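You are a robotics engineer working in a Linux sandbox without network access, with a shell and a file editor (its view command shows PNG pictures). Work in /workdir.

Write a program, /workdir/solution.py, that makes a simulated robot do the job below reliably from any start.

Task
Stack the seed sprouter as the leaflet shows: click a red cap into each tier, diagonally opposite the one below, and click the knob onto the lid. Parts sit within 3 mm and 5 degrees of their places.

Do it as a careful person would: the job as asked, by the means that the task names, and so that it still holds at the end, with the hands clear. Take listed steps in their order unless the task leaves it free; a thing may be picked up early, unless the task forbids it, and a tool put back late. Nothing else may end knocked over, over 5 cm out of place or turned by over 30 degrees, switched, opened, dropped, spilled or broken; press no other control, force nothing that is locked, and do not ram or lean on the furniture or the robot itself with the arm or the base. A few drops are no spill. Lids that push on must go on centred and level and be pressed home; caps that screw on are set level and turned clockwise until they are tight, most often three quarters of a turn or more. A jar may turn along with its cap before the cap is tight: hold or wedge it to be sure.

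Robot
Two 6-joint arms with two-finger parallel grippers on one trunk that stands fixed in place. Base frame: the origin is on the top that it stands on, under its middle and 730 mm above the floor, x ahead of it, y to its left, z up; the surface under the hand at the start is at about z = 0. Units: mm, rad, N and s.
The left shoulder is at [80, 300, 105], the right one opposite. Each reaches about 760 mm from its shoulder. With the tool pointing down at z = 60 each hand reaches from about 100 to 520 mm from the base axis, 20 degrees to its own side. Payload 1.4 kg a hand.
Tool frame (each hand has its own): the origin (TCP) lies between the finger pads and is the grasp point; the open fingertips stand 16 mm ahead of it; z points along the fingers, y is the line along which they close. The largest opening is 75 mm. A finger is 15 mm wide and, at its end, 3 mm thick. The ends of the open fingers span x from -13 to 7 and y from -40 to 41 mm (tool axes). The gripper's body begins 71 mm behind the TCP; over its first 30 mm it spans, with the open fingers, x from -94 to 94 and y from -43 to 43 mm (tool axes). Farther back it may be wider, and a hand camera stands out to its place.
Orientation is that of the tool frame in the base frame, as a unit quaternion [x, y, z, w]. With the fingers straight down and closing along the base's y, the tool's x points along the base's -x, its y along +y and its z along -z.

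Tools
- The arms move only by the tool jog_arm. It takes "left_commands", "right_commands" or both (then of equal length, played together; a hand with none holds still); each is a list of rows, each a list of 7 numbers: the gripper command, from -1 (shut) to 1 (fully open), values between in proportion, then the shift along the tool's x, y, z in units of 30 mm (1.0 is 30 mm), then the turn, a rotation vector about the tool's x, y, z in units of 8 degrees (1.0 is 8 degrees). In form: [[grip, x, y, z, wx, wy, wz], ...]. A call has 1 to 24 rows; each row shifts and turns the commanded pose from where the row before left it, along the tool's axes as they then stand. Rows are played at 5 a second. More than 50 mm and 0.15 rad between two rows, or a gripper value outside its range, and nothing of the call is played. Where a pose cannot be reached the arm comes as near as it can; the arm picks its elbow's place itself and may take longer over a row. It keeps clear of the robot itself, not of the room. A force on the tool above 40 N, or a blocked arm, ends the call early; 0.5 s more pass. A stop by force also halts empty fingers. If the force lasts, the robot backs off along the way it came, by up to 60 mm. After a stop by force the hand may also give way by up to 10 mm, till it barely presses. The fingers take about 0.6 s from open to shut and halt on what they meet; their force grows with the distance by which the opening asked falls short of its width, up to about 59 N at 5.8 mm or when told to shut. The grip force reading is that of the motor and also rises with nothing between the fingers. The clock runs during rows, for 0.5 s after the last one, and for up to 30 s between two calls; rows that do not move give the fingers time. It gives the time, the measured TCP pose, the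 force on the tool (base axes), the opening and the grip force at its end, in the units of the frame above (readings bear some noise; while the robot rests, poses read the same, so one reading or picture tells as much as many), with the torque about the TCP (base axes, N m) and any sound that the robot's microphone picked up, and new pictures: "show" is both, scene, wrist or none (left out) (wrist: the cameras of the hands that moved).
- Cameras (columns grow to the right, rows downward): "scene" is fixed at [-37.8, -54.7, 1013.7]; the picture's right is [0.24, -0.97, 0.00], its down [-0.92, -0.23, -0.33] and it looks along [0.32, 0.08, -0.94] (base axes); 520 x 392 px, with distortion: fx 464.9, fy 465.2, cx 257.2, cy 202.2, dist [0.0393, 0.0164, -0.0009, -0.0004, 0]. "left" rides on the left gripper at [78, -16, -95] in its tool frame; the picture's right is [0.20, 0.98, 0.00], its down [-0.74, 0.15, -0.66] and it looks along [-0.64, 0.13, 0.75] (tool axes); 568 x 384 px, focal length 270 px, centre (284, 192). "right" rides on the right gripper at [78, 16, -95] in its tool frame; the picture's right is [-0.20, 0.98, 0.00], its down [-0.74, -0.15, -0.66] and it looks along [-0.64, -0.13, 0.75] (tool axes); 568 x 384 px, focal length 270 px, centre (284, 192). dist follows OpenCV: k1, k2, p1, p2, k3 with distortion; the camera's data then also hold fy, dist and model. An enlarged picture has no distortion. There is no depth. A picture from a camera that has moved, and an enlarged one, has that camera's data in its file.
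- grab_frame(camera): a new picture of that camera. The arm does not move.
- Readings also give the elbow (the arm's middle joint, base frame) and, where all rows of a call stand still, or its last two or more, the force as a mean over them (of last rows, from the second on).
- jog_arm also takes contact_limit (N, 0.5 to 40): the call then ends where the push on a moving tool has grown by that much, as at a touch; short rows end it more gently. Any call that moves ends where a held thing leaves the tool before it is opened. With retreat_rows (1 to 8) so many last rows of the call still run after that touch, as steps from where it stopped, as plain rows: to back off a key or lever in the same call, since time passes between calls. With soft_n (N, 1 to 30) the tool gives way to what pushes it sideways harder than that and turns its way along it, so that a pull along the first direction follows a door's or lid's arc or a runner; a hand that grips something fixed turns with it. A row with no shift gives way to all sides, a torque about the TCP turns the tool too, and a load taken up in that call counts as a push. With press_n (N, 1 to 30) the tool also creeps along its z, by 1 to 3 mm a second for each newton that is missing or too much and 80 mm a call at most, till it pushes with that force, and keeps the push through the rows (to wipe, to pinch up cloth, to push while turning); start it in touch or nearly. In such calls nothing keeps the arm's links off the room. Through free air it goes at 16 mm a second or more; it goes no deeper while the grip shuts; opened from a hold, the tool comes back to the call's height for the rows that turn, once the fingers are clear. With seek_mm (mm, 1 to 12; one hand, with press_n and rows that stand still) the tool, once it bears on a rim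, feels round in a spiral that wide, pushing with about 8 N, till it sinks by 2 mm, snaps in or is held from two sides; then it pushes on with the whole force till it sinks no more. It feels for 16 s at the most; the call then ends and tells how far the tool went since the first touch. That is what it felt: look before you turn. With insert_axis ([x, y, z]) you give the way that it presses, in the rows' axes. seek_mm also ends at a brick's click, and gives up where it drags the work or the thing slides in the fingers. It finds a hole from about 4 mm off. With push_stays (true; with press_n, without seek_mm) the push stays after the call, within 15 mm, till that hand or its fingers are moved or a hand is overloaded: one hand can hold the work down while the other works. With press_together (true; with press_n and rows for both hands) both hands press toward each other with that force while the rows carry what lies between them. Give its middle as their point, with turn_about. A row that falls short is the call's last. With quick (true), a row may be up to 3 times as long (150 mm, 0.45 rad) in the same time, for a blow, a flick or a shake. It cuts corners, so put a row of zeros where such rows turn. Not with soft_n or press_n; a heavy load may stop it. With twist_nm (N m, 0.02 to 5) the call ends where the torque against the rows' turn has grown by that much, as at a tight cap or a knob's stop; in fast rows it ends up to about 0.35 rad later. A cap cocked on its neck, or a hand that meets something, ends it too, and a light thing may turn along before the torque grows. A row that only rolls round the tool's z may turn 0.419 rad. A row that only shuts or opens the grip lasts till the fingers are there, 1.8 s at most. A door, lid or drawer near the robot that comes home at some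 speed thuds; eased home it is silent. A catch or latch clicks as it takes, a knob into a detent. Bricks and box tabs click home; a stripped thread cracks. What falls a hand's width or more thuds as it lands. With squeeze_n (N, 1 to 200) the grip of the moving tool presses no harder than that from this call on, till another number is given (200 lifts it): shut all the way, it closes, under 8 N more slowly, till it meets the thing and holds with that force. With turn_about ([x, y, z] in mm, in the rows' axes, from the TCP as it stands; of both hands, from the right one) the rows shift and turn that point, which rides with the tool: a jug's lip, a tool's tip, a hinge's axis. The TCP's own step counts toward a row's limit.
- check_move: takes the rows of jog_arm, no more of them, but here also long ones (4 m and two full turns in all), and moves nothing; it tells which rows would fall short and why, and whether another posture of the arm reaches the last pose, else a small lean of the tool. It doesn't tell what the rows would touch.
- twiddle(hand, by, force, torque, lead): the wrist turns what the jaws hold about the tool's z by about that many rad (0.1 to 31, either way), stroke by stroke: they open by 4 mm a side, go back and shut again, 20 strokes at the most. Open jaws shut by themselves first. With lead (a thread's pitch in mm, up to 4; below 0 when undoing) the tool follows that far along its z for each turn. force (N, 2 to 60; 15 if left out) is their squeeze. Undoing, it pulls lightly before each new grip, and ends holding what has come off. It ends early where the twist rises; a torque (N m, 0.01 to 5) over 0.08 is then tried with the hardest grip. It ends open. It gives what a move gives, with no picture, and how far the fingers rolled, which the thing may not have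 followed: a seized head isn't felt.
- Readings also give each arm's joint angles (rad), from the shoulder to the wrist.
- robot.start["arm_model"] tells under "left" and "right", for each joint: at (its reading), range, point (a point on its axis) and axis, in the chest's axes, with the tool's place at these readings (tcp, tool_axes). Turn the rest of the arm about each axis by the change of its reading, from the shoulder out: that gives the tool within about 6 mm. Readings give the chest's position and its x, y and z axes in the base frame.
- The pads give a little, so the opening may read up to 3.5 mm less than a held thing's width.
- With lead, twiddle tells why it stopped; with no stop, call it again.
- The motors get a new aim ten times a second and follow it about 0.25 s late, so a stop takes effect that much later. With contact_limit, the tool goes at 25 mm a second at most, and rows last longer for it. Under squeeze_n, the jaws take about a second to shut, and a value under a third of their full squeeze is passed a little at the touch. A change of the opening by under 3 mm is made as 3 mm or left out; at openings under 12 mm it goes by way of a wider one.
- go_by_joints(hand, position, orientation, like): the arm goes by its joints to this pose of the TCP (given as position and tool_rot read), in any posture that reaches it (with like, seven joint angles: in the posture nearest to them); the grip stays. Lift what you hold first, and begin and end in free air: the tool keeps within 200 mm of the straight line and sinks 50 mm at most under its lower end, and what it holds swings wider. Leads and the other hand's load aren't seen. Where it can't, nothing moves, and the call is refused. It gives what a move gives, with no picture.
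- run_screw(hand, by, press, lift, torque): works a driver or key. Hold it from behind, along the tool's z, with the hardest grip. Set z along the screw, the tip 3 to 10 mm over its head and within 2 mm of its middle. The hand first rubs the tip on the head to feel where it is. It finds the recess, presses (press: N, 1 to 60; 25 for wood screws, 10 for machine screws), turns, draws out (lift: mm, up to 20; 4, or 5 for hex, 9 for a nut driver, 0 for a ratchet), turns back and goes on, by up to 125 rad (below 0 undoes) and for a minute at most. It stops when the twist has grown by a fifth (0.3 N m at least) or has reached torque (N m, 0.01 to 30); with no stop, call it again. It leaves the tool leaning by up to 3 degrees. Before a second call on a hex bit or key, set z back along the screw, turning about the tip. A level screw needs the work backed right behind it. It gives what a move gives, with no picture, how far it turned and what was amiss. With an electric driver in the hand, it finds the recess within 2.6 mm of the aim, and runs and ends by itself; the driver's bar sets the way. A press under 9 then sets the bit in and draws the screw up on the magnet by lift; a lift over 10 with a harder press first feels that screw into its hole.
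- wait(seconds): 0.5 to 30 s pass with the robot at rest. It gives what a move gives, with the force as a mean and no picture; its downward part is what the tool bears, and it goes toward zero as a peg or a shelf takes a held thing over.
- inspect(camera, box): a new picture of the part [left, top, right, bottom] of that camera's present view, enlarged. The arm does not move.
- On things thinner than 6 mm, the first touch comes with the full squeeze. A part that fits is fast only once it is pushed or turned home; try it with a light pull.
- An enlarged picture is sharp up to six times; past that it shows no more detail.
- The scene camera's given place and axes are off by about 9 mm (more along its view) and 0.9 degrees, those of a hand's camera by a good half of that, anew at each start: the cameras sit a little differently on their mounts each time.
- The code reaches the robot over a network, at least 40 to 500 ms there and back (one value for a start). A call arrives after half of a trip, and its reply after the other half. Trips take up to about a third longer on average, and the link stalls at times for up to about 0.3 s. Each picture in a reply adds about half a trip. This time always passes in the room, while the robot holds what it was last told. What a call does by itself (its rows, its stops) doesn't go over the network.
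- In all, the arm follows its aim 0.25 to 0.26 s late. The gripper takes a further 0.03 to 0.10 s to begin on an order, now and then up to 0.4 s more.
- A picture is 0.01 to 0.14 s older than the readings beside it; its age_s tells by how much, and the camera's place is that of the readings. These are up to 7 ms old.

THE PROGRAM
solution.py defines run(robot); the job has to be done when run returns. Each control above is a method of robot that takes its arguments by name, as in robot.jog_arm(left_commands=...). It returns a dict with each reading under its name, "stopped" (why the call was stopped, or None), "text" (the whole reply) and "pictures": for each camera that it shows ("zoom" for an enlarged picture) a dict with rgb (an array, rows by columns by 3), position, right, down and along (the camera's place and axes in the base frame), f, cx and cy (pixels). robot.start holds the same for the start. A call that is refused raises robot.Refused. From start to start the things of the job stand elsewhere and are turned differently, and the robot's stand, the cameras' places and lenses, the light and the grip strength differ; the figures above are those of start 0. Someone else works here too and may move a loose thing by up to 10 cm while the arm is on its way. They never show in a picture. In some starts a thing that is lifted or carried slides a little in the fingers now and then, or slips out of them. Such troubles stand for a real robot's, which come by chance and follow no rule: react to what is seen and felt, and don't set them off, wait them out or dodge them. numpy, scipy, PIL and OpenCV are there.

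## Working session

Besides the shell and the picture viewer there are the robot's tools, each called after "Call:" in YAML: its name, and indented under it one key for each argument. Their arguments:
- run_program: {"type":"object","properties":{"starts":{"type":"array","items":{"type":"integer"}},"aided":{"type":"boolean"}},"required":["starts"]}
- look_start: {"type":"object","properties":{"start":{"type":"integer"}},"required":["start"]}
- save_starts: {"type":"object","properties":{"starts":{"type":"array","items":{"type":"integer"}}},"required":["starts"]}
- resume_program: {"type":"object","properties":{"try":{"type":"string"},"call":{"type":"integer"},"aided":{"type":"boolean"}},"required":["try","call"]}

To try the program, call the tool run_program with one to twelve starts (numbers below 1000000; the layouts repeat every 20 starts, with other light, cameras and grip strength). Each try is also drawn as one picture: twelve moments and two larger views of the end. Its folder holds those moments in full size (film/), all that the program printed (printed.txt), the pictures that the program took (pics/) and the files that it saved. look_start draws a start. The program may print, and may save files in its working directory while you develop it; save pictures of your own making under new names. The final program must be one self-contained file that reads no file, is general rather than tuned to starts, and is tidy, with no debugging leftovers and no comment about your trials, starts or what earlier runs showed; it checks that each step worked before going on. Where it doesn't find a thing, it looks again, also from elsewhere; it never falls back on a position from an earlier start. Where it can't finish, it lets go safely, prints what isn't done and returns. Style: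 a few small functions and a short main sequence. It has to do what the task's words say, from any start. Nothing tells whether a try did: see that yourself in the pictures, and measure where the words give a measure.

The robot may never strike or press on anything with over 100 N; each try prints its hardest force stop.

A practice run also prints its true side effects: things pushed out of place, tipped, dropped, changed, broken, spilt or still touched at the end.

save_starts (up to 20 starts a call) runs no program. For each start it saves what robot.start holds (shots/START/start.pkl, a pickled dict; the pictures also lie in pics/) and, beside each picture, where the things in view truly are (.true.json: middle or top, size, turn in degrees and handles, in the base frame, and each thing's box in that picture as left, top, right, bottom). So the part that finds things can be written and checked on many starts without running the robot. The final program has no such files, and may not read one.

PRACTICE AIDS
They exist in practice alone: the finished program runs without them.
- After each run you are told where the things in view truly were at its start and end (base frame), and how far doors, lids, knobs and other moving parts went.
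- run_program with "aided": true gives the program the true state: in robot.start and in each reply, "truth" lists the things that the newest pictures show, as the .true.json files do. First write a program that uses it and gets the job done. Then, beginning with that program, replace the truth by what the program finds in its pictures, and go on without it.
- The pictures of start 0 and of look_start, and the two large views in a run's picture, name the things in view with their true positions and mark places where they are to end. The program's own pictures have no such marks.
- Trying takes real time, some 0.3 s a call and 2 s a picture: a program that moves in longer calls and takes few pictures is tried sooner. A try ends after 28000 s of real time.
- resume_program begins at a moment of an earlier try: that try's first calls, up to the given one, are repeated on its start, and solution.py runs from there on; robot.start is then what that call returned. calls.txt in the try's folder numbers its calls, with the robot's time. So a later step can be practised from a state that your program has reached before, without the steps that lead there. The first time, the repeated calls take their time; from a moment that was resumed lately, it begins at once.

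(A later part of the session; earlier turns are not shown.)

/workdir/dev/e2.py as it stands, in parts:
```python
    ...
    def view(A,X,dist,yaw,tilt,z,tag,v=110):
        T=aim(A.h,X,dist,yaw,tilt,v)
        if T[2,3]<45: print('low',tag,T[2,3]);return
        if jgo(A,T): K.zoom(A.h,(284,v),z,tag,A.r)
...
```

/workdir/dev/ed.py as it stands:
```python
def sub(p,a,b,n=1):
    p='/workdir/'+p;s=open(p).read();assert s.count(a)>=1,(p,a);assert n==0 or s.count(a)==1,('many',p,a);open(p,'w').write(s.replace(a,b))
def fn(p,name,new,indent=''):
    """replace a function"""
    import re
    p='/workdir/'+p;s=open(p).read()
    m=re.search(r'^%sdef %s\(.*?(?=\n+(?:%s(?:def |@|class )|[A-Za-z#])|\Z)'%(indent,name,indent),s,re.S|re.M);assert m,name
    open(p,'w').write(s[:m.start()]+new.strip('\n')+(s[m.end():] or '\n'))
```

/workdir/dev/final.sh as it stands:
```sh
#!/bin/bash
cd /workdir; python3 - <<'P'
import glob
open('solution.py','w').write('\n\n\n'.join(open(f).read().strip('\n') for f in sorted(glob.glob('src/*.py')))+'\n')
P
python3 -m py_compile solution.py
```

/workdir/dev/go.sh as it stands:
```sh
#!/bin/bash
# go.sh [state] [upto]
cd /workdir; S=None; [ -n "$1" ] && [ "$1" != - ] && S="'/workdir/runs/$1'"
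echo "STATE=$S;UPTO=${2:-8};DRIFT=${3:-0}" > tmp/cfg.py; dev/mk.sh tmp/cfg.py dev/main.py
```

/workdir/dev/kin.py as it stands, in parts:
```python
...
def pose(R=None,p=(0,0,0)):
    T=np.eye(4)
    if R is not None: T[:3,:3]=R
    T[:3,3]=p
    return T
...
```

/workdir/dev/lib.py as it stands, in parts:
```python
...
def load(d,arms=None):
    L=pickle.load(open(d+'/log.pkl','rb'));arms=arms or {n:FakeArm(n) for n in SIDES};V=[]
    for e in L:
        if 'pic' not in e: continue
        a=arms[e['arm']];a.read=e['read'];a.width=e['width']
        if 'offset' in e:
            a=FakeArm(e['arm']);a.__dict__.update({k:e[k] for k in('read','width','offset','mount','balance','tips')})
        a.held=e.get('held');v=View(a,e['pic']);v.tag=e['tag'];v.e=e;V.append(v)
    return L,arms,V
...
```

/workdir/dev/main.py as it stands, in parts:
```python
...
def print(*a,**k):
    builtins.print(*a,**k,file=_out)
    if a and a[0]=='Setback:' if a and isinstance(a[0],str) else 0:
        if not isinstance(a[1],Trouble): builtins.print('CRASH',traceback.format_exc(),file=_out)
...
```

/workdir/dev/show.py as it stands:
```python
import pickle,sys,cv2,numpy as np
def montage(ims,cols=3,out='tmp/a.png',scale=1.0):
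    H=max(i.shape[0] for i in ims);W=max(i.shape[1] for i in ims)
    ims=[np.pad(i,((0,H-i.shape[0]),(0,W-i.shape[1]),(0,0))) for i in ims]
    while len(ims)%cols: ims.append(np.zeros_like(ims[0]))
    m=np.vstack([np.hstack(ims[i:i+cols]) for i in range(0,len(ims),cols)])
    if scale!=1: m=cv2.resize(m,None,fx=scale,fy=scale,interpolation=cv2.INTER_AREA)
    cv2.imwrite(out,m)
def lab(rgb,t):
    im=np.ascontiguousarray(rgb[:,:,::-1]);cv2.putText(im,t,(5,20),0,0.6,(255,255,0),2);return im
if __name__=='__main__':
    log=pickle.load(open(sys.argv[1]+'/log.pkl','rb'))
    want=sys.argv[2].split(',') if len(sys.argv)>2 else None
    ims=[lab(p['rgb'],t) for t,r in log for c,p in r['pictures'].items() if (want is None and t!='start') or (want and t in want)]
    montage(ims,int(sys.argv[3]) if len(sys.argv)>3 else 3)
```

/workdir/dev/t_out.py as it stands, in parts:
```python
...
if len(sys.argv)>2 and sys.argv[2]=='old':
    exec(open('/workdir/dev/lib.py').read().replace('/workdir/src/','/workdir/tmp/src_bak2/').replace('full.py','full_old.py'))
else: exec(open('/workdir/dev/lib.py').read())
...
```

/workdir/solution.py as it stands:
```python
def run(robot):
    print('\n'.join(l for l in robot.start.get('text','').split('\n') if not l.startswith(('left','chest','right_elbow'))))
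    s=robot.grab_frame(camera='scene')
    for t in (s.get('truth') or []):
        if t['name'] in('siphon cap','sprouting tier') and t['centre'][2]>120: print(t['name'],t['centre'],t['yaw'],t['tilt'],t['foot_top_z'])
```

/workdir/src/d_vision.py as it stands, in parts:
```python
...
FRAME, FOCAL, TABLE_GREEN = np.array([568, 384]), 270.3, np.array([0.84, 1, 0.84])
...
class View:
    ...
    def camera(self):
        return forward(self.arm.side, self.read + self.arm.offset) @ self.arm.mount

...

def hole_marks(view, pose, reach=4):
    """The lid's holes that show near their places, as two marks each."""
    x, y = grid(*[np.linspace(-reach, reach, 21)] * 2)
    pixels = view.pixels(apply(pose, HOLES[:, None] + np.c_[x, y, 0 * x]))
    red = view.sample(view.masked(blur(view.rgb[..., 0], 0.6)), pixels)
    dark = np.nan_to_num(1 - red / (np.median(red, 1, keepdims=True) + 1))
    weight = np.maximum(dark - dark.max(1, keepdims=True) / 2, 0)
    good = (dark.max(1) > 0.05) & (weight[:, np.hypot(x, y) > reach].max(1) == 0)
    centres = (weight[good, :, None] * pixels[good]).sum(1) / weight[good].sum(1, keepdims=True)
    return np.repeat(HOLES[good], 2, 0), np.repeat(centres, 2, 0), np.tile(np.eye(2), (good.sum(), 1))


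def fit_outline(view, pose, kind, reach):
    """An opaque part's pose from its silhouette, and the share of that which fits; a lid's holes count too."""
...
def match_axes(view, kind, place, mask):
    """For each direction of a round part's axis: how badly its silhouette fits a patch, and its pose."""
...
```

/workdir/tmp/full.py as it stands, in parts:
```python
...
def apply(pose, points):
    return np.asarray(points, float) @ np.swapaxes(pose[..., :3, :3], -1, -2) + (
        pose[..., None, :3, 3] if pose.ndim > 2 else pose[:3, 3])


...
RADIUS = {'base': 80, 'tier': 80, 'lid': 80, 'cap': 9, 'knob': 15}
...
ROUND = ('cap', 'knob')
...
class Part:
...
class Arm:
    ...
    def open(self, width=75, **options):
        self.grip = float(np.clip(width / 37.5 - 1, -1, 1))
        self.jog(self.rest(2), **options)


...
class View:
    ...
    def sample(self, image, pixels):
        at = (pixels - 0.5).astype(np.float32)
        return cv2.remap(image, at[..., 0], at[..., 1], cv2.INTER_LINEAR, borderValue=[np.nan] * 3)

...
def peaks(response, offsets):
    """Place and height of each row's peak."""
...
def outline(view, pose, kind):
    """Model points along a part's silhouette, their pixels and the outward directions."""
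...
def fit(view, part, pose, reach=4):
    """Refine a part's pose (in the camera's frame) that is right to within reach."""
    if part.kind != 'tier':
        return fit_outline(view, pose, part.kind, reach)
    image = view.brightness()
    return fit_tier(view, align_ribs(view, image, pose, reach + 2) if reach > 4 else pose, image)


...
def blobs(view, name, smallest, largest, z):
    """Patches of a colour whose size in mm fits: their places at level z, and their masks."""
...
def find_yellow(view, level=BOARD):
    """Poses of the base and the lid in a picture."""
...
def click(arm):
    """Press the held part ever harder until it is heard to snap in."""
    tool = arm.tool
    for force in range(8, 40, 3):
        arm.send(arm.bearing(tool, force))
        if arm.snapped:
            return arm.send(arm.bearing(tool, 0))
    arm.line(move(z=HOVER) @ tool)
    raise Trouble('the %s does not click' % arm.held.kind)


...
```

View /workdir/tmp/a.png

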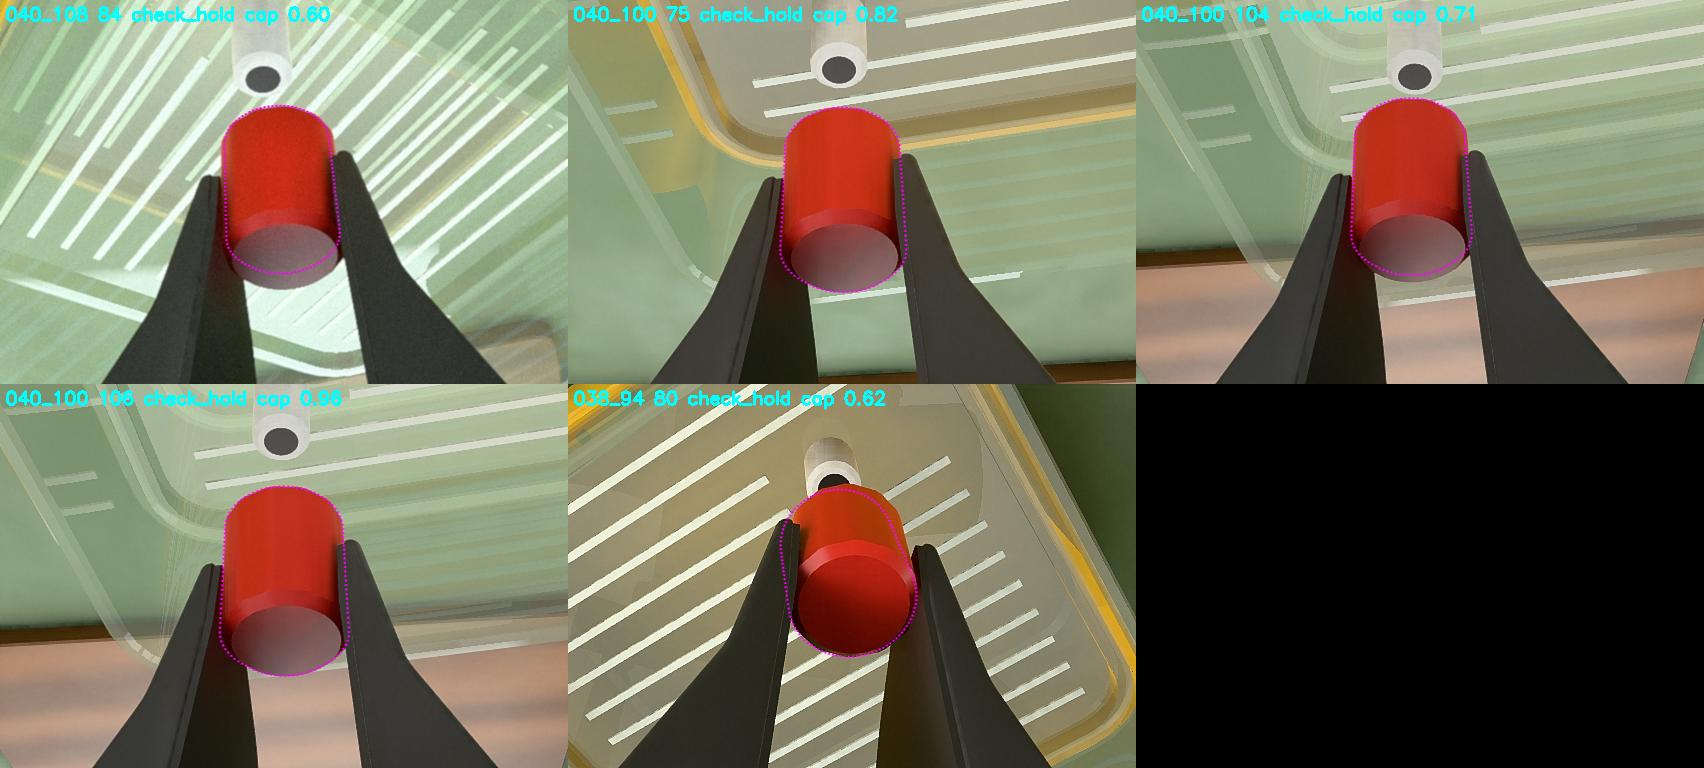

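```bash
cd /workdir; cat dev/t_out.py; cat > tmp/t_glare.py <<'E'
exec(open('/workdir/dev/lib.py').read())
old=edge_marks
def make(thr):
  def edge_marks(view, mask, rgb, pose, kind, reach, settled):
    points, pixels, normals = outline(view, pose, kind)
    blurred = max(2.5, 1.3 * view.f / max(pose[2, 3], 50))
    offsets = np.arange(-reach - blurred - 5, reach + blurred + 5, 0.5)
    line = pixels[:, None] + offsets[:, None] * normals[:, None]
    drop = -ndimage.gaussian_filter1d(view.sample(mask, line), 3, axis=1, order=1, truncate=2.5) * 7.5
    rough, strength = peaks(drop * (1 - 0.3 * np.abs(offsets) / offsets[-1]), offsets)
    visible = np.isfinite(drop.sum(1))
    change = norm(ndimage.gaussian_filter1d(view.sample(rgb, line), 1.5, axis=1, order=1), axis=-1)
    (near,a),(plain,b)=(peaks(change*np.clip(2.5-2*np.abs(offsets-c)/blurred,0,1),offsets) for c in (rough[:,None]+0.3*blurred,0))
    coloured=(strength>0.45)&(a>thr)
    good=coloured|(settled&visible&(b>2))
    found = pixels + np.where(coloured,near,plain)[:, None] * normals
    return points[good], found[good], normals[good], max(visible.sum(), 0.3 * len(points))
  return edge_marks
variants=[old,make(1.5),make(2.5)]
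R=[]
for r in sorted(glob.glob('runs/0[34][038]_start*'))[int(sys.argv[1])::2]:
    if not os.path.exists(r+'/log.pkl'): continue
    L,arms,V=load(r)
    for i,v in enumerate(V):
        if 'guesses' not in v.e or v.e['fit'][0]=='tier': continue
        kind=v.e['fit'][0];G=v.e['guesses'];res=[]
        for f in variants:
            edge_marks=f;best=None;least=0.55
            for g in G[:8]:
                P,s=fit(v,Part(kind,g),g,3 if 'hold' in v.tag else 4 if kind in ROUND else 12 if 'look' in v.tag else 8)
                if s>least: best,least=(P,s),s+.1
                if least>.85: break
            res.append(best)
        txt=' | '.join('None' if b is None else '%.2f %s'%(b[1],(inv(G[0])@b[0]@[0,0,11*(kind in ROUND),1])[:3]-[0,0,11*(kind in ROUND)]) for b in res)
        if any(b is None for b in res) and not all(b is None for b in res) or all(res) and (max(norm((b[0]-res[0][0])@[0,0,11,1]) for b in res)>1 or np.ptp([b[1] for b in res])>.1): print(r[5:],i,v.tag,txt,flush=True)
        R.append(1)
print(len(R))
E
(python tmp/t_glare.py 0 > tmp/g0.txt 2>&1 & python tmp/t_glare.py 1 > tmp/g1.txt 2>&1; wait); cat tmp/g0.txt tmp/g1.txt
```

```text
import sys
if len(sys.argv)>2 and sys.argv[2]=='old':
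    exec(open('/workdir/dev/lib.py').read().replace('/workdir/src/','/workdir/tmp/src_bak2/').replace('full.py','full_old.py'))
else: exec(open('/workdir/dev/lib.py').read())
import time,collections
tot=bad=0;t0=time.time();S=collections.defaultdict(list)
for d in sorted(glob.glob('runs/'+sys.argv[1]+'*')):
  if not os.path.exists(d+'/log.pkl'): continue
  L,arms,V=load(d);rng=np.random.default_rng(0)
  for i,v in enumerate(V):
    if 'fit' in v.e and v.e['fit'][0]!='tier':
        kind,P=v.e['fit'];R=[];hold='hold' in v.tag;rd=kind in ROUND
        for k in range(4):
            a=2.5 if hold or rd else 6
            G=P@move(*rng.uniform(-a,a,2),rng.uniform(-a,a)*.5)@turn('z',rng.normal(0,.015))
            Q,s=fit(v,Part(kind,P),G,3 if hold else 4 if rd else 8);R.append(np.r_[untwist(inv(P)@Q)[[0,1,2,5]]*[1,1,1,57*(not rd)],s])
        R=np.array(R);best=R[R[:,4].argmax()];off=(norm((R-best)[:,:4],axis=1)>1.2);tot+=4;bad+=off.sum();S[v.tag].append(best[4])
        if off.any() or norm(best[:4])>1.2 or R[:,4].min()<.65: print(d[5:],i,v.tag,'best',best,'min %.2f'%R[:,4].min(),'| off:',*['%d:%.2f(%.0f,%.0f,%.0f,%.0f)'%(k,R[k,4],*(R[k]-best)[:4]) for k in np.nonzero(off)[0]])
print(bad,'of',tot,'%.2f s each'%((time.time()-t0)/tot))
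for k,s in S.items(): print(k,len(s),np.percentile(s,(0,10,50)))
033_start88 100 check_hold cap 0.66 [ 4.52 -1.36 -4.1 ] | 0.96 [ 0.23 -0.29  0.79] | 0.96 [ 0.23 -0.29  0.79]
038_start94 80 check_hold cap 0.98 [-2.57 -1.2  -7.59] | 1.00 [ 1.02  0.14 -0.29] | 0.98 [ 1.06  0.15 -0.2 ]
040_start100 104 check_hold cap 0.71 [ 2.33 -1.88 -3.89] | 1.00 [-0.84 -1.17 -0.08] | 1.00 [-0.84 -1.16 -0.08]
365
038_start95 54 look lid None | None | 0.83 [ 1.6  -1.79 -0.25]
040_start108 84 check_hold cap 0.60 [ 8.58 -1.77 -8.49] | 0.65 [ 5.94 -1.39 -5.58] | 1.00 [-0.08 -0.24  1.06]
305
```

```bash
cd /workdir; sed -i 's/variants=.*/variants=[make(2.5),make(3.5),make(5)]/' tmp/t_glare.py; (python tmp/t_glare.py 0 > tmp/g0.txt 2>&1 & python tmp/t_glare.py 1 > tmp/g1.txt 2>&1; wait); cat tmp/g0.txt tmp/g1.txt | cut -c1-150 | head -40
```

```text
030_start58 54 look lid None | 0.78 [-0.29 -2.8  -3.61] | 0.91 [-0.45 -2.86 -3.56]
033_start82 53 look lid None | 0.82 [-0.08 -1.46 -0.48] | 0.82 [-0.08 -1.46 -0.48]
038_start107 54 look lid None | 0.69 [-1.39 -1.15 -1.91] | 1.00 [-1.4  -1.51 -1.66]
365
033_start83 54 look lid None | 0.93 [ 3.12 -2.01 -2.43] | 0.94 [ 3.16 -2.05 -2.47]
305
```

```bash
cd /workdir; cat > tmp/e1.py <<'E'
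exec(open('/workdir/dev/ed.py').read())
fn('src/d_vision.py','edge_marks','''
def edge_marks(view, mask, rgb, pose, kind, reach, settled):
    """Where the part's colour ends in an edge near its silhouette; glare ends it without one.

    Once the pose has settled, a plain edge counts where the colour tells nothing."""
    points, pixels, normals = outline(view, pose, kind)
    blurred = max(2.5, 1.3 * view.f / max(pose[2, 3], 50))
    offsets = np.arange(-reach - blurred - 5, reach + blurred + 5, 0.5)
    line = pixels[:, None] + offsets[:, None] * normals[:, None]
    drop = -ndimage.gaussian_filter1d(view.sample(mask, line), 3, axis=1, order=1, truncate=2.5) * 7.5
    change = norm(ndimage.gaussian_filter1d(view.sample(rgb, line), 1.5, axis=1, order=1), axis=-1)

    def edges_near(expected):
        return peaks(change * np.clip(2.5 - 2 * np.abs(offsets - expected) / blurred, 0, 1), offsets)

    end, strength = peaks(drop * (1 - 0.3 * np.abs(offsets) / offsets[-1]), offsets)
    (edge, sharpness), (plain_edge, plain_sharpness) = edges_near(end[:, None] + 0.3 * blurred), edges_near(0)
    coloured, visible = (strength > 0.45) & (sharpness > 4), np.isfinite(drop.sum(1))
    good = coloured | (settled & visible & (plain_sharpness > 2))
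    found = pixels + np.where(coloured, edge, plain_edge)[:, None] * normals
    return points[good], found[good], normals[good], max(visible.sum(), 0.3 * len(points))
''')
E
cp src/d_vision.py tmp/d_vision_before_glare.py; python tmp/e1.py
cat > tmp/t_reg.py <<'E'
# regression of survey finders and examine fits: old edge_marks against new
exec(open('/workdir/dev/lib.py').read())
import re
new=edge_marks
s=open('/workdir/tmp/d_vision_before_glare.py').read()
exec(s[s.index('def edge_marks'):s.index('def hole_marks')]);old=edge_marks
n=[0,0];m=[[],[]]
for r in sorted(glob.glob('runs/0[34][038]_start*'))[int(sys.argv[1])::2]:
    if not os.path.exists(r+'/log.pkl'): continue
    L,arms,V=load(r)
    bal={v.arm.name:v.arm.balance for v in V}
    for i,v in enumerate(V):
        v.arm.balance=bal[v.arm.name];res=[]
        if i<26 and v.f<300:
            for k,f in enumerate((old,new)):
                edge_marks=f;res.append(find_yellow(v));n[k]+=len(res[-1])
            if [x[0] for x in res[0]]!=[x[0] for x in res[1]]: print(r[5:],i,[[(x[0],round(x[2],2),(v.camera@x[1])[:3,3].round()) for x in q] for q in res],flush=True)
        elif 'fit' not in v.e and i>48:
            for kind in ROUND:
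                P=[p for k,p in v.e['parts'] if k==kind]
                c=min(P,key=lambda p:norm(v.pixels(apply(inv(v.camera)@p,[0,0,11]))-FRAME/2))
                if norm(v.pixels(apply(inv(v.camera)@c,[0,0,11]))-FRAME/2)>60 or v.f<500: continue
                b=blobs(v,kind,RADIUS[kind],3*RADIUS[kind],c[2,3]+11)
                if not b: continue
                cost,poses=match_axes(v,kind,*min(b,key=lambda p:norm(p[0]-c[:3,3])))
                if cost.min()>.06: continue
                for k,f in enumerate((old,new)):
                    edge_marks=f;m[k].append(fit_outline(v,inv(v.camera)@poses[cost.argmin()],kind,2)[1])
                if m[1][-1]<m[0][-1]-.1: print(r[5:],i,kind,m[0][-1],m[1][-1])
print(n,[(len(x),np.percentile(x,(1,5,20,50))) for x in m])
E
(python tmp/t_reg.py 0 > tmp/g0.txt 2>&1 & python tmp/t_reg.py 1 > tmp/g1.txt 2>&1; wait); cat tmp/g0.txt tmp/g1.txt | cut -c1-200 | head -60
```

```text
Traceback (most recent call last):
  File "/workdir/tmp/t_reg.py", line 21, in <module>
    c=min(P,key=lambda p:norm(v.pixels(apply(inv(v.camera)@p,[0,0,11]))-FRAME/2))
ValueError: min() iterable argument is empty
030_start49 22 [[('lid', np.float64(0.76), array([ 426., -376.,    8.]))], []]
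Traceback (most recent call last):
  File "/workdir/tmp/t_reg.py", line 21, in <module>
    c=min(P,key=lambda p:norm(v.pixels(apply(inv(v.camera)@p,[0,0,11]))-FRAME/2))
ValueError: min() iterable argument is empty
```

```bash
cd /workdir; sed -i "s/^                c=min(P/                if not P: continue\n                c=min(P/" tmp/t_reg.py; (python tmp/t_reg.py 0 > tmp/g0.txt 2>&1 & python tmp/t_reg.py 1 > tmp/g1.txt 2>&1; wait); cat tmp/g0.txt tmp/g1.txt | sed 's/np.float64//g;s/array//g' | cut -c1-200 | head -60
```

```text
[145, 145] [(322, ([0.83, 0.88, 0.96, 0.99])), (322, ([0.83, 0.88, 0.96, 0.99]))]
030_start49 22 [[('lid', (0.76), ([ 426., -376.,    8.]))], []]
030_start57 64 knob 0.8076923076923077 0.6855345911949685
[138, 137] [(287, ([0.8 , 0.87, 0.95, 0.99])), (287, ([0.8 , 0.88, 0.96, 0.99]))]
```

```bash
cd /workdir; sed -i 's/(sharpness > 4)/(sharpness > 3.5)/' src/d_vision.py; grep "^state s1" runs/040_start100/out.txt; dev/go.sh 040_start100/s1.pkl 4 0; sed -i 's/for force in range(8, 40, 3):/for force in range(52, 60, 3):/' solution.py; grep -n "for force in" solution.py
```

```text
state s1.pkl at call 213
1538:    for force in range(52, 60, 3):
```

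Call:
resume_program:
  try: "040_start100"
  call: 213
  aided: true

```text
start 100: the program ran to its end; ended at 1096 s after 291 calls; force stops 2, the hardest at 52 N; side effects: none; picture: runs/043_start100/film.png
truly, at the start (base frame, mm): sprouter base middle [265.0, -140.0, 25.0], turned 95.0 degrees; sprouting tier middle [252.0, 168.0, 32.0], turned -93.0 degrees; sprouting tier middle [419.0, 230.0, 32.0], turned -108.0 degrees; sprouting tier middle [269.0, -365.0, 32.0], turned -89.0 degrees; sprouter lid middle [417.0, -275.0, 19.0], turned 93.0 degrees; siphon cap middle [193.0, 283.0, 19.0], turned -31.0 degrees; siphon cap middle [308.0, 329.0, 19.0], turned 138.0 degrees; siphon cap middle [153.0, -434.0, 9.0], turned 52.0 degrees; sprouter knob middle [437.0, -391.0, 24.0], turned -68.0 degrees; sprouter tray board middle [331.0, 212.0, 5.0], turned -93.0 degrees; sprouter lid board middle [347.0, -412.0, 5.0], turned -89.0 degrees; leaflet middle [610.0, -100.0, 133.0], turned -90.0 degrees
truly, at the end (base frame, mm): sprouter base middle [262.0, -141.0, 25.0], turned 94.0 degrees; sprouting tier middle [261.0, -141.0, 102.0], turned -176.0 degrees; sprouting tier middle [403.0, 164.0, 32.0], turned -108.0 degrees; sprouting tier middle [261.0, -142.0, 65.0], turned 4.0 degrees; sprouter lid middle [419.0, -265.0, 18.0], turned 91.0 degrees; siphon cap middle [235.0, -171.0, 95.0], turned 57.0 degrees; siphon cap middle [287.0, -112.0, 58.0], turned -119.0 degrees; siphon cap middle [153.0, -434.0, 9.0], turned 52.0 degrees; sprouter knob middle [437.0, -391.0, 24.0], turned -68.0 degrees; sprouter lid board middle [347.0, -412.0, 5.0], turned -89.0 degrees; sprouter tray board middle [331.0, 212.0, 5.0], turned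 -92.0 degrees
DONE
```

```bash
cd /workdir; grep -v "^PLAN" runs/043_start100/out.txt | cut -c1-170 | grep -A4 -E "lower cap.*\[(2[0-9][0-9]).0, -1[0-9][0-9]|END"; dev/final.sh; awk 'length>120' solution.py | wc -l
```

```text
  [326] lower cap rest -0.5 [-0.2  0.1] ([291.0, -110.0, 59.0], -119.0, 1, [48.0, 71.0])
  [call 327 go_by_joints says: heard: snap | stops so far: 1, the hardest at 42 N | stopped (right hand): the force on the tool passed its limit at 42  ]
Setback: the right arm stopped: stopped (right hand): the force on the tool passed its limit at 42 N (the readings are from after the stop); the commanded pose is now the
  [call 328 go_by_joints says: stops so far: 1, the hardest at 42 N ]
  [call 329 go_by_joints says: stops so far: 1, the hardest at 42 N ]
--
  [490] lower cap rest -0.1 [ 0. -0.] ([238.0, -170.0, 96.0], 59.0, 1, [85.0, 107.0])
  [call 491 go_by_joints says: heard: snap | stops so far: 2, the hardest at 52 N | stopped (right hand): the force on the tool passed its limit at 52  ]
Setback: the right arm stopped: stopped (right hand): the force on the tool passed its limit at 52 N (the readings are from after the stop); the commanded pose is now the
  [call 492 go_by_joints says: stops so far: 2, the hardest at 52 N ]
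  [call 493 go_by_joints says: stops so far: 2, the hardest at 52 N ]
--
END c(-109,-293,9;318/90) l(157,-124,18;357/7) k(175,-250,24;198/0) b(0,0,25;0/0) t(141,305,32;158/0) c(25,29,58;147/0) t(-1,-1,65;270/0) c(-27,-30,95;323/0) t(-1,0,102;9
0
```

Call:
run_program:
  starts: [110,111,112,113,114,116,117,118,119,120,127,128]

```text
start 110: the program ran to its end; ended at 1165 s after 678 calls; force stops 0; side effects: none; picture: runs/044_start110/film.png
truly, at the start (base frame, mm): sprouter base middle [230.0, -228.0, 25.0], turned 12.0 degrees; sprouting tier middle [256.0, 31.0, 32.0], turned -92.0 degrees; sprouting tier middle [410.0, 26.0, 32.0], turned -92.0 degrees; sprouting tier middle [246.0, -470.0, 32.0], turned -93.0 degrees; sprouter lid middle [400.0, -478.0, 22.0], turned -93.0 degrees; siphon cap middle [204.0, 161.0, 19.0], turned -19.0 degrees; siphon cap middle [386.0, 148.0, 19.0], turned -90.0 degrees; siphon cap middle [154.0, -555.0, 9.0], turned -121.0 degrees; sprouter knob middle [322.0, -589.0, 24.0], turned -116.0 degrees; leaflet middle [610.0, -200.0, 133.0], turned -90.0 degrees; sprouter tray board middle [334.0, 76.0, 5.0], turned -92.0 degrees; sprouter lid board middle [321.0, -522.0, 5.0], turned -93.0 degrees
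truly, at the end (base frame, mm): sprouter base middle [224.0, -227.0, 25.0], turned 13.0 degrees; sprouting tier middle [224.0, -227.0, 65.0], turned 13.0 degrees; sprouting tier middle [224.0, -226.0, 102.0], turned -167.0 degrees; sprouting tier middle [224.0, -227.0, 139.0], turned 13.0 degrees; sprouter lid middle [224.0, -227.0, 166.0], turned -76.0 degrees; siphon cap middle [245.0, -193.0, 58.0], turned -88.0 degrees; sprouter knob middle [224.0, -227.0, 179.0], turned -116.0 degrees; sprouter lid board middle [321.0, -522.0, 5.0], turned -93.0 degrees
The sprouter is stacked.

start 111: the program ran to its end; ended at 1599 s after 865 calls; force stops 0; side effects: none; picture: runs/044_start111/film.png
truly, at the start (base frame, mm): sprouter base middle [270.0, -176.0, 25.0], turned -41.0 degrees; sprouting tier middle [168.0, 52.0, 32.0], turned -90.0 degrees; sprouting tier middle [374.0, 94.0, 32.0], turned -180.0 degrees; sprouting tier middle [168.0, -452.0, 32.0], turned -90.0 degrees; sprouter lid middle [336.0, -505.0, 22.0], turned -85.0 degrees; siphon cap middle [114.0, 164.0, 19.0], turned -136.0 degrees; siphon cap middle [310.0, 0.0, 19.0], turned 113.0 degrees; siphon cap middle [133.0, -601.0, 19.0], turned 139.0 degrees; sprouter knob middle [220.0, -632.0, 14.0], turned 114.0 degrees; leaflet middle [510.0, -200.0, 133.0], turned -90.0 degrees; sprouter tray board middle [245.0, 100.0, 5.0], turned -90.0 degrees; sprouter lid board middle [245.0, -500.0, 5.0], turned -90.0 degrees
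truly, at the end (base frame, mm): sprouter base middle [272.0, -177.0, 25.0], turned -41.0 degrees; sprouting tier middle [271.0, -178.0, 65.0], turned 49.0 degrees; sprouting tier middle [272.0, -178.0, 102.0], turned -131.0 degrees; sprouting tier middle [271.0, -178.0, 139.0], turned 49.0 degrees; sprouter lid middle [272.0, -178.0, 166.0], turned 49.0 degrees; sprouter knob middle [272.0, -178.0, 179.0], turned -175.0 degrees; sprouter lid board middle [245.0, -500.0, 5.0], turned -90.0 degrees
Setback: the tier does not go into its seat
Setback: the right arm stopped: stopped (right hand): the held thing left the tool; the commanded pose is now the measured one
The sprouter is stacked.

start 112: the program ran to its end; ended at 1258 s after 738 calls; force stops 0; side effects: none; picture: runs/044_start112/film.png
truly, at the start (base frame, mm): sprouter base middle [245.0, -27.0, 25.0], turned -36.0 degrees; sprouting tier middle [249.0, 255.0, 32.0], turned 13.0 degrees; sprouting tier middle [421.0, 354.0, 32.0], turned -13.0 degrees; sprouting tier middle [256.0, -363.0, 32.0], turned 2.0 degrees; sprouter lid middle [418.0, -227.0, 22.0], turned -2.0 degrees; siphon cap middle [245.0, 443.0, 9.0], turned 172.0 degrees; siphon cap middle [428.0, 239.0, 19.0], turned 30.0 degrees; siphon cap middle [149.0, -331.0, 9.0], turned -58.0 degrees; sprouter knob middle [392.0, -374.0, 24.0], turned -155.0 degrees; sprouter tray board middle [345.0, 300.0, 5.0], turned -90.0 degrees; sprouter lid board middle [331.0, -294.0, 5.0], turned -88.0 degrees; leaflet middle [610.0, 0.0, 133.0], turned -90.0 degrees
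truly, at the end (base frame, mm): sprouter base middle [243.0, -29.0, 25.0], turned -37.0 degrees; sprouting tier middle [242.0, -29.0, 102.0], turned -127.0 degrees; sprouting tier middle [242.0, -29.0, 139.0], turned 53.0 degrees; sprouting tier middle [243.0, -29.0, 65.0], turned 53.0 degrees; sprouter lid middle [242.0, -29.0, 166.0], turned 53.0 degrees; siphon cap middle [248.0, -68.0, 95.0], turned 49.0 degrees; sprouter knob middle [242.0, -29.0, 179.0], turned -175.0 degrees; sprouter tray board middle [345.0, 300.0, 5.0], turned -90.0 degrees; sprouter lid board middle [331.0, -294.0, 5.0], turned -88.0 degrees
Setback: the cap is not where it was
The sprouter is stacked.

start 113: the program ran to its end; ended at 1110 s after 685 calls; force stops 0; side effects: none; picture: runs/044_start113/film.png
truly, at the start (base frame, mm): sprouter base middle [286.0, -90.0, 25.0], turned 130.0 degrees; sprouting tier middle [250.0, 184.0, 32.0], turned -94.0 degrees; sprouting tier middle [466.0, 230.0, 32.0], turned 107.0 degrees; sprouting tier middle [266.0, -393.0, 32.0], turned -93.0 degrees; sprouter lid middle [487.0, -462.0, 22.0], turned -145.0 degrees; siphon cap middle [249.0, 290.0, 19.0], turned 71.0 degrees; siphon cap middle [361.0, 324.0, 19.0], turned 97.0 degrees; siphon cap middle [214.0, -516.0, 19.0], turned -80.0 degrees; sprouter knob middle [357.0, -515.0, 24.0], turned 15.0 degrees; sprouter tray board middle [331.0, 226.0, 5.0], turned -94.0 degrees; sprouter lid board middle [341.0, -445.0, 5.0], turned -93.0 degrees; leaflet middle [606.0, -81.0, 133.0], turned -91.0 degrees
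truly, at the end (base frame, mm): sprouter base middle [282.0, -93.0, 25.0], turned 131.0 degrees; sprouting tier middle [282.0, -93.0, 102.0], turned -139.0 degrees; sprouting tier middle [283.0, -93.0, 139.0], turned 40.0 degrees; sprouting tier middle [282.0, -92.0, 65.0], turned 41.0 degrees; sprouter lid middle [282.0, -93.0, 166.0], turned -140.0 degrees; siphon cap middle [286.0, -54.0, 132.0], turned 165.0 degrees; sprouter knob middle [282.0, -93.0, 179.0], turned -176.0 degrees; sprouter lid board middle [341.0, -445.0, 5.0], turned -93.0 degrees; sprouter tray board middle [331.0, 226.0, 5.0], turned -94.0 degrees
The sprouter is stacked.

start 114: the program ran to its end; ended at 1435 s after 883 calls; force stops 0; side effects: none; picture: runs/044_start114/film.png
truly, at the start (base frame, mm): sprouter base middle [243.0, -27.0, 25.0], turned -127.0 degrees; sprouting tier middle [259.0, 226.0, 32.0], turned -117.0 degrees; sprouting tier middle [462.0, 314.0, 32.0], turned 1.0 degrees; sprouting tier middle [268.0, -252.0, 32.0], turned -90.0 degrees; sprouter lid middle [460.0, -339.0, 22.0], turned -165.0 degrees; siphon cap middle [167.0, 365.0, 9.0], turned 108.0 degrees; siphon cap middle [359.0, 403.0, 19.0], turned -120.0 degrees; siphon cap middle [163.0, -373.0, 9.0], turned 22.0 degrees; sprouter knob middle [448.0, -127.0, 14.0], turned 141.0 degrees; sprouter tray board middle [345.0, 300.0, 5.0], turned -90.0 degrees; sprouter lid board middle [345.0, -300.0, 5.0], turned -90.0 degrees; leaflet middle [610.0, 0.0, 133.0], turned -90.0 degrees
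truly, at the end (base frame, mm): sprouter base middle [239.0, -29.0, 25.0], turned -127.0 degrees; sprouting tier middle [237.0, -28.0, 102.0], turned 143.0 degrees; sprouting tier middle [238.0, -28.0, 65.0], turned -37.0 degrees; sprouting tier middle [238.0, -28.0, 139.0], turned -37.0 degrees; sprouter lid middle [237.0, -29.0, 166.0], turned -127.0 degrees; siphon cap middle [277.0, -23.0, 58.0], turned 41.0 degrees; sprouter knob middle [237.0, -29.0, 179.0], turned 69.0 degrees; sprouter lid board middle [345.0, -300.0, 5.0], turned -90.0 degrees; sprouter tray board middle [345.0, 300.0, 5.0], turned -90.0 degrees
Setback: the right arm stopped on its way: stopped in row 6 (right hand): the held thing left the tool; the commanded pose is now the measured one
The sprouter is stacked.

start 116: the program ran to its end; ended at 1349 s after 777 calls; force stops 1, the hardest at 56 N; side effects: none; picture: runs/044_start116/film.png
truly, at the start (base frame, mm): sprouter base middle [255.0, 2.0, 25.0], turned 178.0 degrees; sprouting tier middle [238.0, 311.0, 32.0], turned 79.0 degrees; sprouting tier middle [459.0, 347.0, 32.0], turned 115.0 degrees; sprouting tier middle [263.0, -255.0, 32.0], turned -87.0 degrees; sprouter lid middle [457.0, -343.0, 22.0], turned -47.0 degrees; siphon cap middle [245.0, 441.0, 9.0], turned 106.0 degrees; siphon cap middle [351.0, 433.0, 9.0], turned -2.0 degrees; siphon cap middle [186.0, -406.0, 13.0], turned -176.0 degrees; sprouter knob middle [282.0, -516.0, 14.0], turned 166.0 degrees; sprouter tray board middle [339.0, 301.0, 5.0], turned -89.0 degrees; sprouter lid board middle [342.0, -299.0, 5.0], turned -87.0 degrees; leaflet middle [610.0, 0.0, 133.0], turned -90.0 degrees
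truly, at the end (base frame, mm): sprouter base middle [250.0, 1.0, 25.0], turned 179.0 degrees; sprouting tier middle [249.0, -1.0, 139.0], turned 89.0 degrees; sprouting tier middle [250.0, 0.0, 65.0], turned 89.0 degrees; sprouting tier middle [249.0, 0.0, 102.0], turned -91.0 degrees; sprouter lid middle [250.0, -1.0, 166.0], turned -1.0 degrees; siphon cap middle [277.0, -29.0, 95.0], turned -106.0 degrees; sprouter knob middle [250.0, -1.0, 179.0], turned -33.0 degrees; sprouter tray board middle [339.0, 301.0, 5.0], turned -89.0 degrees; sprouter lid board middle [342.0, -299.0, 5.0], turned -87.0 degrees
Setback: the left arm stopped: stopped (left hand): the force on the tool passed its limit at 56 N (the readings are from after the stop); the commanded pose is now the measured one
The sprouter is stacked.

start 117: the program ran to its end; ended at 1233 s after 795 calls; force stops 0; side effects: none; picture: runs/044_start117/film.png
truly, at the start (base frame, mm): sprouter base middle [304.0, -180.0, 25.0], turned -67.0 degrees; sprouting tier middle [248.0, 87.0, 32.0], turned -90.0 degrees; sprouting tier middle [402.0, 88.0, 32.0], turned -90.0 degrees; sprouting tier middle [254.0, -407.0, 32.0], turned -88.0 degrees; sprouter lid middle [457.0, -461.0, 22.0], turned 22.0 degrees; siphon cap middle [184.0, 198.0, 19.0], turned -1.0 degrees; siphon cap middle [389.0, 251.0, 19.0], turned 59.0 degrees; siphon cap middle [249.0, -504.0, 19.0], turned 90.0 degrees; sprouter knob middle [387.0, -587.0, 14.0], turned -177.0 degrees; sprouter tray board middle [324.0, 135.0, 5.0], turned -90.0 degrees; sprouter lid board middle [332.0, -452.0, 5.0], turned -88.0 degrees
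truly, at the end (base frame, mm): sprouter base middle [300.0, -178.0, 25.0], turned -66.0 degrees; sprouting tier middle [299.0, -177.0, 102.0], turned -156.0 degrees; sprouting tier middle [299.0, -177.0, 139.0], turned 24.0 degrees; sprouting tier middle [300.0, -177.0, 65.0], turned 23.0 degrees; sprouter lid middle [299.0, -176.0, 166.0], turned 23.0 degrees; siphon cap middle [285.0, -214.0, 95.0], turned -146.0 degrees; sprouter knob middle [299.0, -176.0, 179.0], turned 89.0 degrees; sprouter lid board middle [332.0, -452.0, 5.0], turned -88.0 degrees
The sprouter is stacked.

start 118: the program ran to its end; ended at 19938 s after 8843 calls; force stops 0; side effects: none; picture: runs/044_start118/film.png
truly, at the start (base frame, mm): sprouter base middle [298.0, -275.0, 25.0], turned -36.0 degrees; sprouting tier middle [208.0, 81.0, 32.0], turned -94.0 degrees; sprouting tier middle [354.0, 13.0, 32.0], turned 165.0 degrees; sprouting tier middle [221.0, -525.0, 32.0], turned -86.0 degrees; sprouter lid middle [380.0, -621.0, 22.0], turned 83.0 degrees; siphon cap middle [159.0, 234.0, 19.0], turned 82.0 degrees; siphon cap middle [410.0, 112.0, 19.0], turned 99.0 degrees; siphon cap middle [109.0, -528.0, 9.0], turned -30.0 degrees; sprouter knob middle [354.0, -508.0, 24.0], turned 6.0 degrees; leaflet middle [560.0, -200.0, 133.0], turned -90.0 degrees; sprouter tray board middle [288.0, 123.0, 5.0], turned -94.0 degrees; sprouter lid board middle [301.0, -568.0, 5.0], turned -86.0 degrees
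truly, at the end (base frame, mm): sprouter base middle [254.0, -369.0, 25.0], turned -18.0 degrees; sprouting tier middle [257.0, -369.0, 139.0], turned 73.0 degrees; sprouting tier middle [255.0, -369.0, 65.0], turned 73.0 degrees; sprouting tier middle [256.0, -369.0, 102.0], turned -107.0 degrees; sprouter lid middle [380.0, -621.0, 22.0], turned 83.0 degrees; siphon cap middle [105.0, 295.0, 19.0], turned -171.0 degrees; siphon cap middle [237.0, -334.0, 58.0], turned 115.0 degrees; siphon cap middle [274.0, -404.0, 95.0], turned 70.0 degrees; sprouter knob middle [354.0, -508.0, 24.0], turned 6.0 degrees; sprouter lid board middle [301.0, -568.0, 5.0], turned -86.0 degrees; sprouter tray board middle [270.0, 235.0, 5.0], turned -75.0 degrees
Setback: the right arm stopped: stopped (right hand): the held thing left the tool; the commanded pose is now the measured one
Setback: the tier has shifted in the fingers
Setback: the right hand does not get to its place
Setback: the right hand does not get to its place
Setback: the right hand does not get to its place
Setback: the right hand does not get to its place
Setback: the right hand does not get to its place
Setback: the right hand does not get to its place
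Setback: the right hand does not get to its place
Setback: the right hand does not get to its place
Setback: the right hand does not get to its place
Setback: the right hand does not get to its place
Setback: the right hand does not get to its place
Setback: the right hand does not get to its place
Setback: the tier is not where it was
Setback: the right arm stopped on its way: stopped in row 11 (right hand): the held thing left the tool; the commanded pose is now the measured one
Setback: the cap is not where it was
Setback: a cap is not to be found
Setback: a cap is not to be found
Setback: a cap is not to be found
Setback: a cap is not to be found
Setback: a cap is not to be found
Setback: a cap is not to be found
Setback: a cap is not to be found
Setback: a cap is not to be found
Setback: a cap is not to be found
Setback: a cap is not to be found
Setback: a cap is not to be found
Setback: a cap is not to be found
Setback: a cap is not to be found
Setback: a cap is not to be found
Setback: a cap is not to be found
Setback: a cap is not to be found
Setback: a cap is not to be found
Setback: a cap is not to be found
Setback: a cap is not to be found
Setback: a cap is not to be found
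Setback: a cap is not to be found
Setback: a cap is not to be found
Setback: a cap is not to be found
Not done, still to be stacked: cap, lid, knob

start 119: the program ran to its end; ended at 1166 s after 758 calls; force stops 0; side effects: none; picture: runs/044_start119/film.png
truly, at the start (base frame, mm): sprouter base middle [236.0, -147.0, 25.0], turned -113.0 degrees; sprouting tier middle [215.0, 205.0, 32.0], turned -88.0 degrees; sprouting tier middle [369.0, 212.0, 32.0], turned -88.0 degrees; sprouting tier middle [238.0, -350.0, 32.0], turned -90.0 degrees; sprouter lid middle [392.0, -351.0, 22.0], turned -90.0 degrees; siphon cap middle [347.0, 338.0, 19.0], turned -15.0 degrees; siphon cap middle [113.0, -441.0, 9.0], turned -84.0 degrees; sprouter knob middle [361.0, -456.0, 24.0], turned 32.0 degrees; sprouter tray board middle [290.0, 257.0, 5.0], turned -88.0 degrees; sprouter lid board middle [315.0, -399.0, 5.0], turned -90.0 degrees; leaflet middle [560.0, -50.0, 133.0], turned -90.0 degrees
truly, at the end (base frame, mm): sprouter base middle [232.0, -146.0, 25.0], turned -113.0 degrees; sprouting tier middle [231.0, -146.0, 102.0], turned -113.0 degrees; sprouting tier middle [232.0, -147.0, 139.0], turned 67.0 degrees; sprouting tier middle [232.0, -146.0, 65.0], turned 67.0 degrees; sprouter lid middle [231.0, -146.0, 166.0], turned -113.0 degrees; siphon cap middle [246.0, -183.0, 95.0], turned -40.0 degrees; sprouter knob middle [231.0, -146.0, 179.0], turned 17.0 degrees; sprouter lid board middle [315.0, -399.0, 5.0], turned -90.0 degrees; sprouter tray board middle [290.0, 257.0, 5.0], turned -88.0 degrees
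The sprouter is stacked.

start 120: the program ran to its end; ended at 1434 s after 812 calls; force stops 0; side effects: none; picture: runs/044_start120/film.png
truly, at the start (base frame, mm): sprouter base middle [265.0, -140.0, 25.0], turned 95.0 degrees; sprouting tier middle [252.0, 168.0, 32.0], turned -93.0 degrees; sprouting tier middle [419.0, 230.0, 32.0], turned -108.0 degrees; sprouting tier middle [269.0, -365.0, 32.0], turned -89.0 degrees; sprouter lid middle [417.0, -275.0, 19.0], turned 93.0 degrees; siphon cap middle [193.0, 283.0, 19.0], turned -31.0 degrees; siphon cap middle [308.0, 329.0, 19.0], turned 138.0 degrees; siphon cap middle [153.0, -434.0, 9.0], turned 52.0 degrees; sprouter knob middle [437.0, -391.0, 24.0], turned -68.0 degrees; sprouter tray board middle [331.0, 212.0, 5.0], turned -93.0 degrees; sprouter lid board middle [347.0, -412.0, 5.0], turned -89.0 degrees; leaflet middle [610.0, -100.0, 133.0], turned -90.0 degrees
truly, at the end (base frame, mm): sprouter base middle [262.0, -141.0, 25.0], turned 94.0 degrees; sprouting tier middle [261.0, -142.0, 102.0], turned -176.0 degrees; sprouting tier middle [261.0, -142.0, 139.0], turned 4.0 degrees; sprouting tier middle [261.0, -141.0, 65.0], turned 4.0 degrees; sprouter lid middle [261.0, -141.0, 166.0], turned 94.0 degrees; siphon cap middle [286.0, -111.0, 58.0], turned 125.0 degrees; sprouter knob middle [261.0, -141.0, 179.0], turned -93.0 degrees; sprouter lid board middle [347.0, -412.0, 5.0], turned -89.0 degrees; sprouter tray board middle [331.0, 212.0, 5.0], turned -93.0 degrees
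Setback: the fingers do not hold the lid
The sprouter is stacked.

start 127: the program ran to its end; ended at 1683 s after 863 calls; force stops 0; side effects: none; picture: runs/044_start127/film.png
truly, at the start (base frame, mm): sprouter base middle [249.0, -162.0, 25.0], turned -25.0 degrees; sprouting tier middle [202.0, 48.0, 32.0], turned -90.0 degrees; sprouting tier middle [351.0, 95.0, 32.0], turned 88.0 degrees; sprouting tier middle [94.0, -583.0, 29.0], turned 10.0 degrees; sprouter lid middle [410.0, -510.0, 22.0], turned 173.0 degrees; siphon cap middle [141.0, 171.0, 19.0], turned -13.0 degrees; siphon cap middle [321.0, -7.0, 19.0], turned 150.0 degrees; siphon cap middle [196.0, -515.0, 19.0], turned -173.0 degrees; sprouter knob middle [273.0, -589.0, 24.0], turned -144.0 degrees; leaflet middle [550.0, -202.0, 133.0], turned -91.0 degrees; sprouter lid board middle [273.0, -481.0, 5.0], turned -93.0 degrees; sprouter tray board middle [280.0, 96.0, 5.0], turned -90.0 degrees
truly, at the end (base frame, mm): sprouter base middle [248.0, -162.0, 25.0], turned -25.0 degrees; sprouting tier middle [248.0, -161.0, 65.0], turned 65.0 degrees; sprouting tier middle [247.0, -161.0, 139.0], turned 65.0 degrees; sprouting tier middle [247.0, -161.0, 102.0], turned -115.0 degrees; sprouter lid middle [247.0, -161.0, 166.0], turned -115.0 degrees; siphon cap middle [233.0, -124.0, 132.0], turned -167.0 degrees; siphon cap middle [234.0, -124.0, 58.0], turned -56.0 degrees; sprouter knob middle [247.0, -161.0, 179.0], turned 16.0 degrees; sprouter lid board middle [273.0, -481.0, 5.0], turned -93.0 degrees
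Setback: the right arm stopped on its way: stopped in row 7 (right hand): the held thing left the tool; the commanded pose is now the measured one
Setback: the right arm stopped on its way: stopped in row 22 (right hand): the held thing left the tool; the commanded pose is now the measured one
The sprouter is stacked.

start 128: the program ran to its end; ended at 1336 s after 784 calls; force stops 0; side effects: none; picture: runs/044_start128/film.png
truly, at the start (base frame, mm): sprouter base middle [301.0, -32.0, 25.0], turned -40.0 degrees; sprouting tier middle [249.0, 261.0, 32.0], turned -76.0 degrees; sprouting tier middle [451.0, 362.0, 32.0], turned 161.0 degrees; sprouting tier middle [268.0, -252.0, 32.0], turned -90.0 degrees; sprouter lid middle [428.0, -268.0, 22.0], turned 83.0 degrees; siphon cap middle [222.0, 371.0, 19.0], turned -178.0 degrees; siphon cap middle [305.0, 411.0, 19.0], turned 173.0 degrees; siphon cap middle [179.0, -376.0, 9.0], turned 150.0 degrees; sprouter knob middle [345.0, -405.0, 24.0], turned 31.0 degrees; sprouter lid board middle [345.0, -300.0, 5.0], turned -90.0 degrees; sprouter tray board middle [325.0, 309.0, 5.0], turned -78.0 degrees; leaflet middle [610.0, 0.0, 133.0], turned -90.0 degrees
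truly, at the end (base frame, mm): sprouter base middle [296.0, -33.0, 25.0], turned -40.0 degrees; sprouting tier middle [298.0, -33.0, 102.0], turned -129.0 degrees; sprouting tier middle [298.0, -33.0, 139.0], turned 51.0 degrees; sprouting tier middle [297.0, -33.0, 65.0], turned 51.0 degrees; sprouter lid middle [298.0, -34.0, 166.0], turned 141.0 degrees; siphon cap middle [293.0, 6.0, 58.0], turned 49.0 degrees; sprouter knob middle [298.0, -34.0, 179.0], turned 20.0 degrees; sprouter tray board middle [325.0, 309.0, 5.0], turned -78.0 degrees; sprouter lid board middle [345.0, -299.0, 5.0], turned -90.0 degrees
Setback: the right hand does not get to its place
Setback: the right hand does not get to its place
The sprouter is stacked.
```

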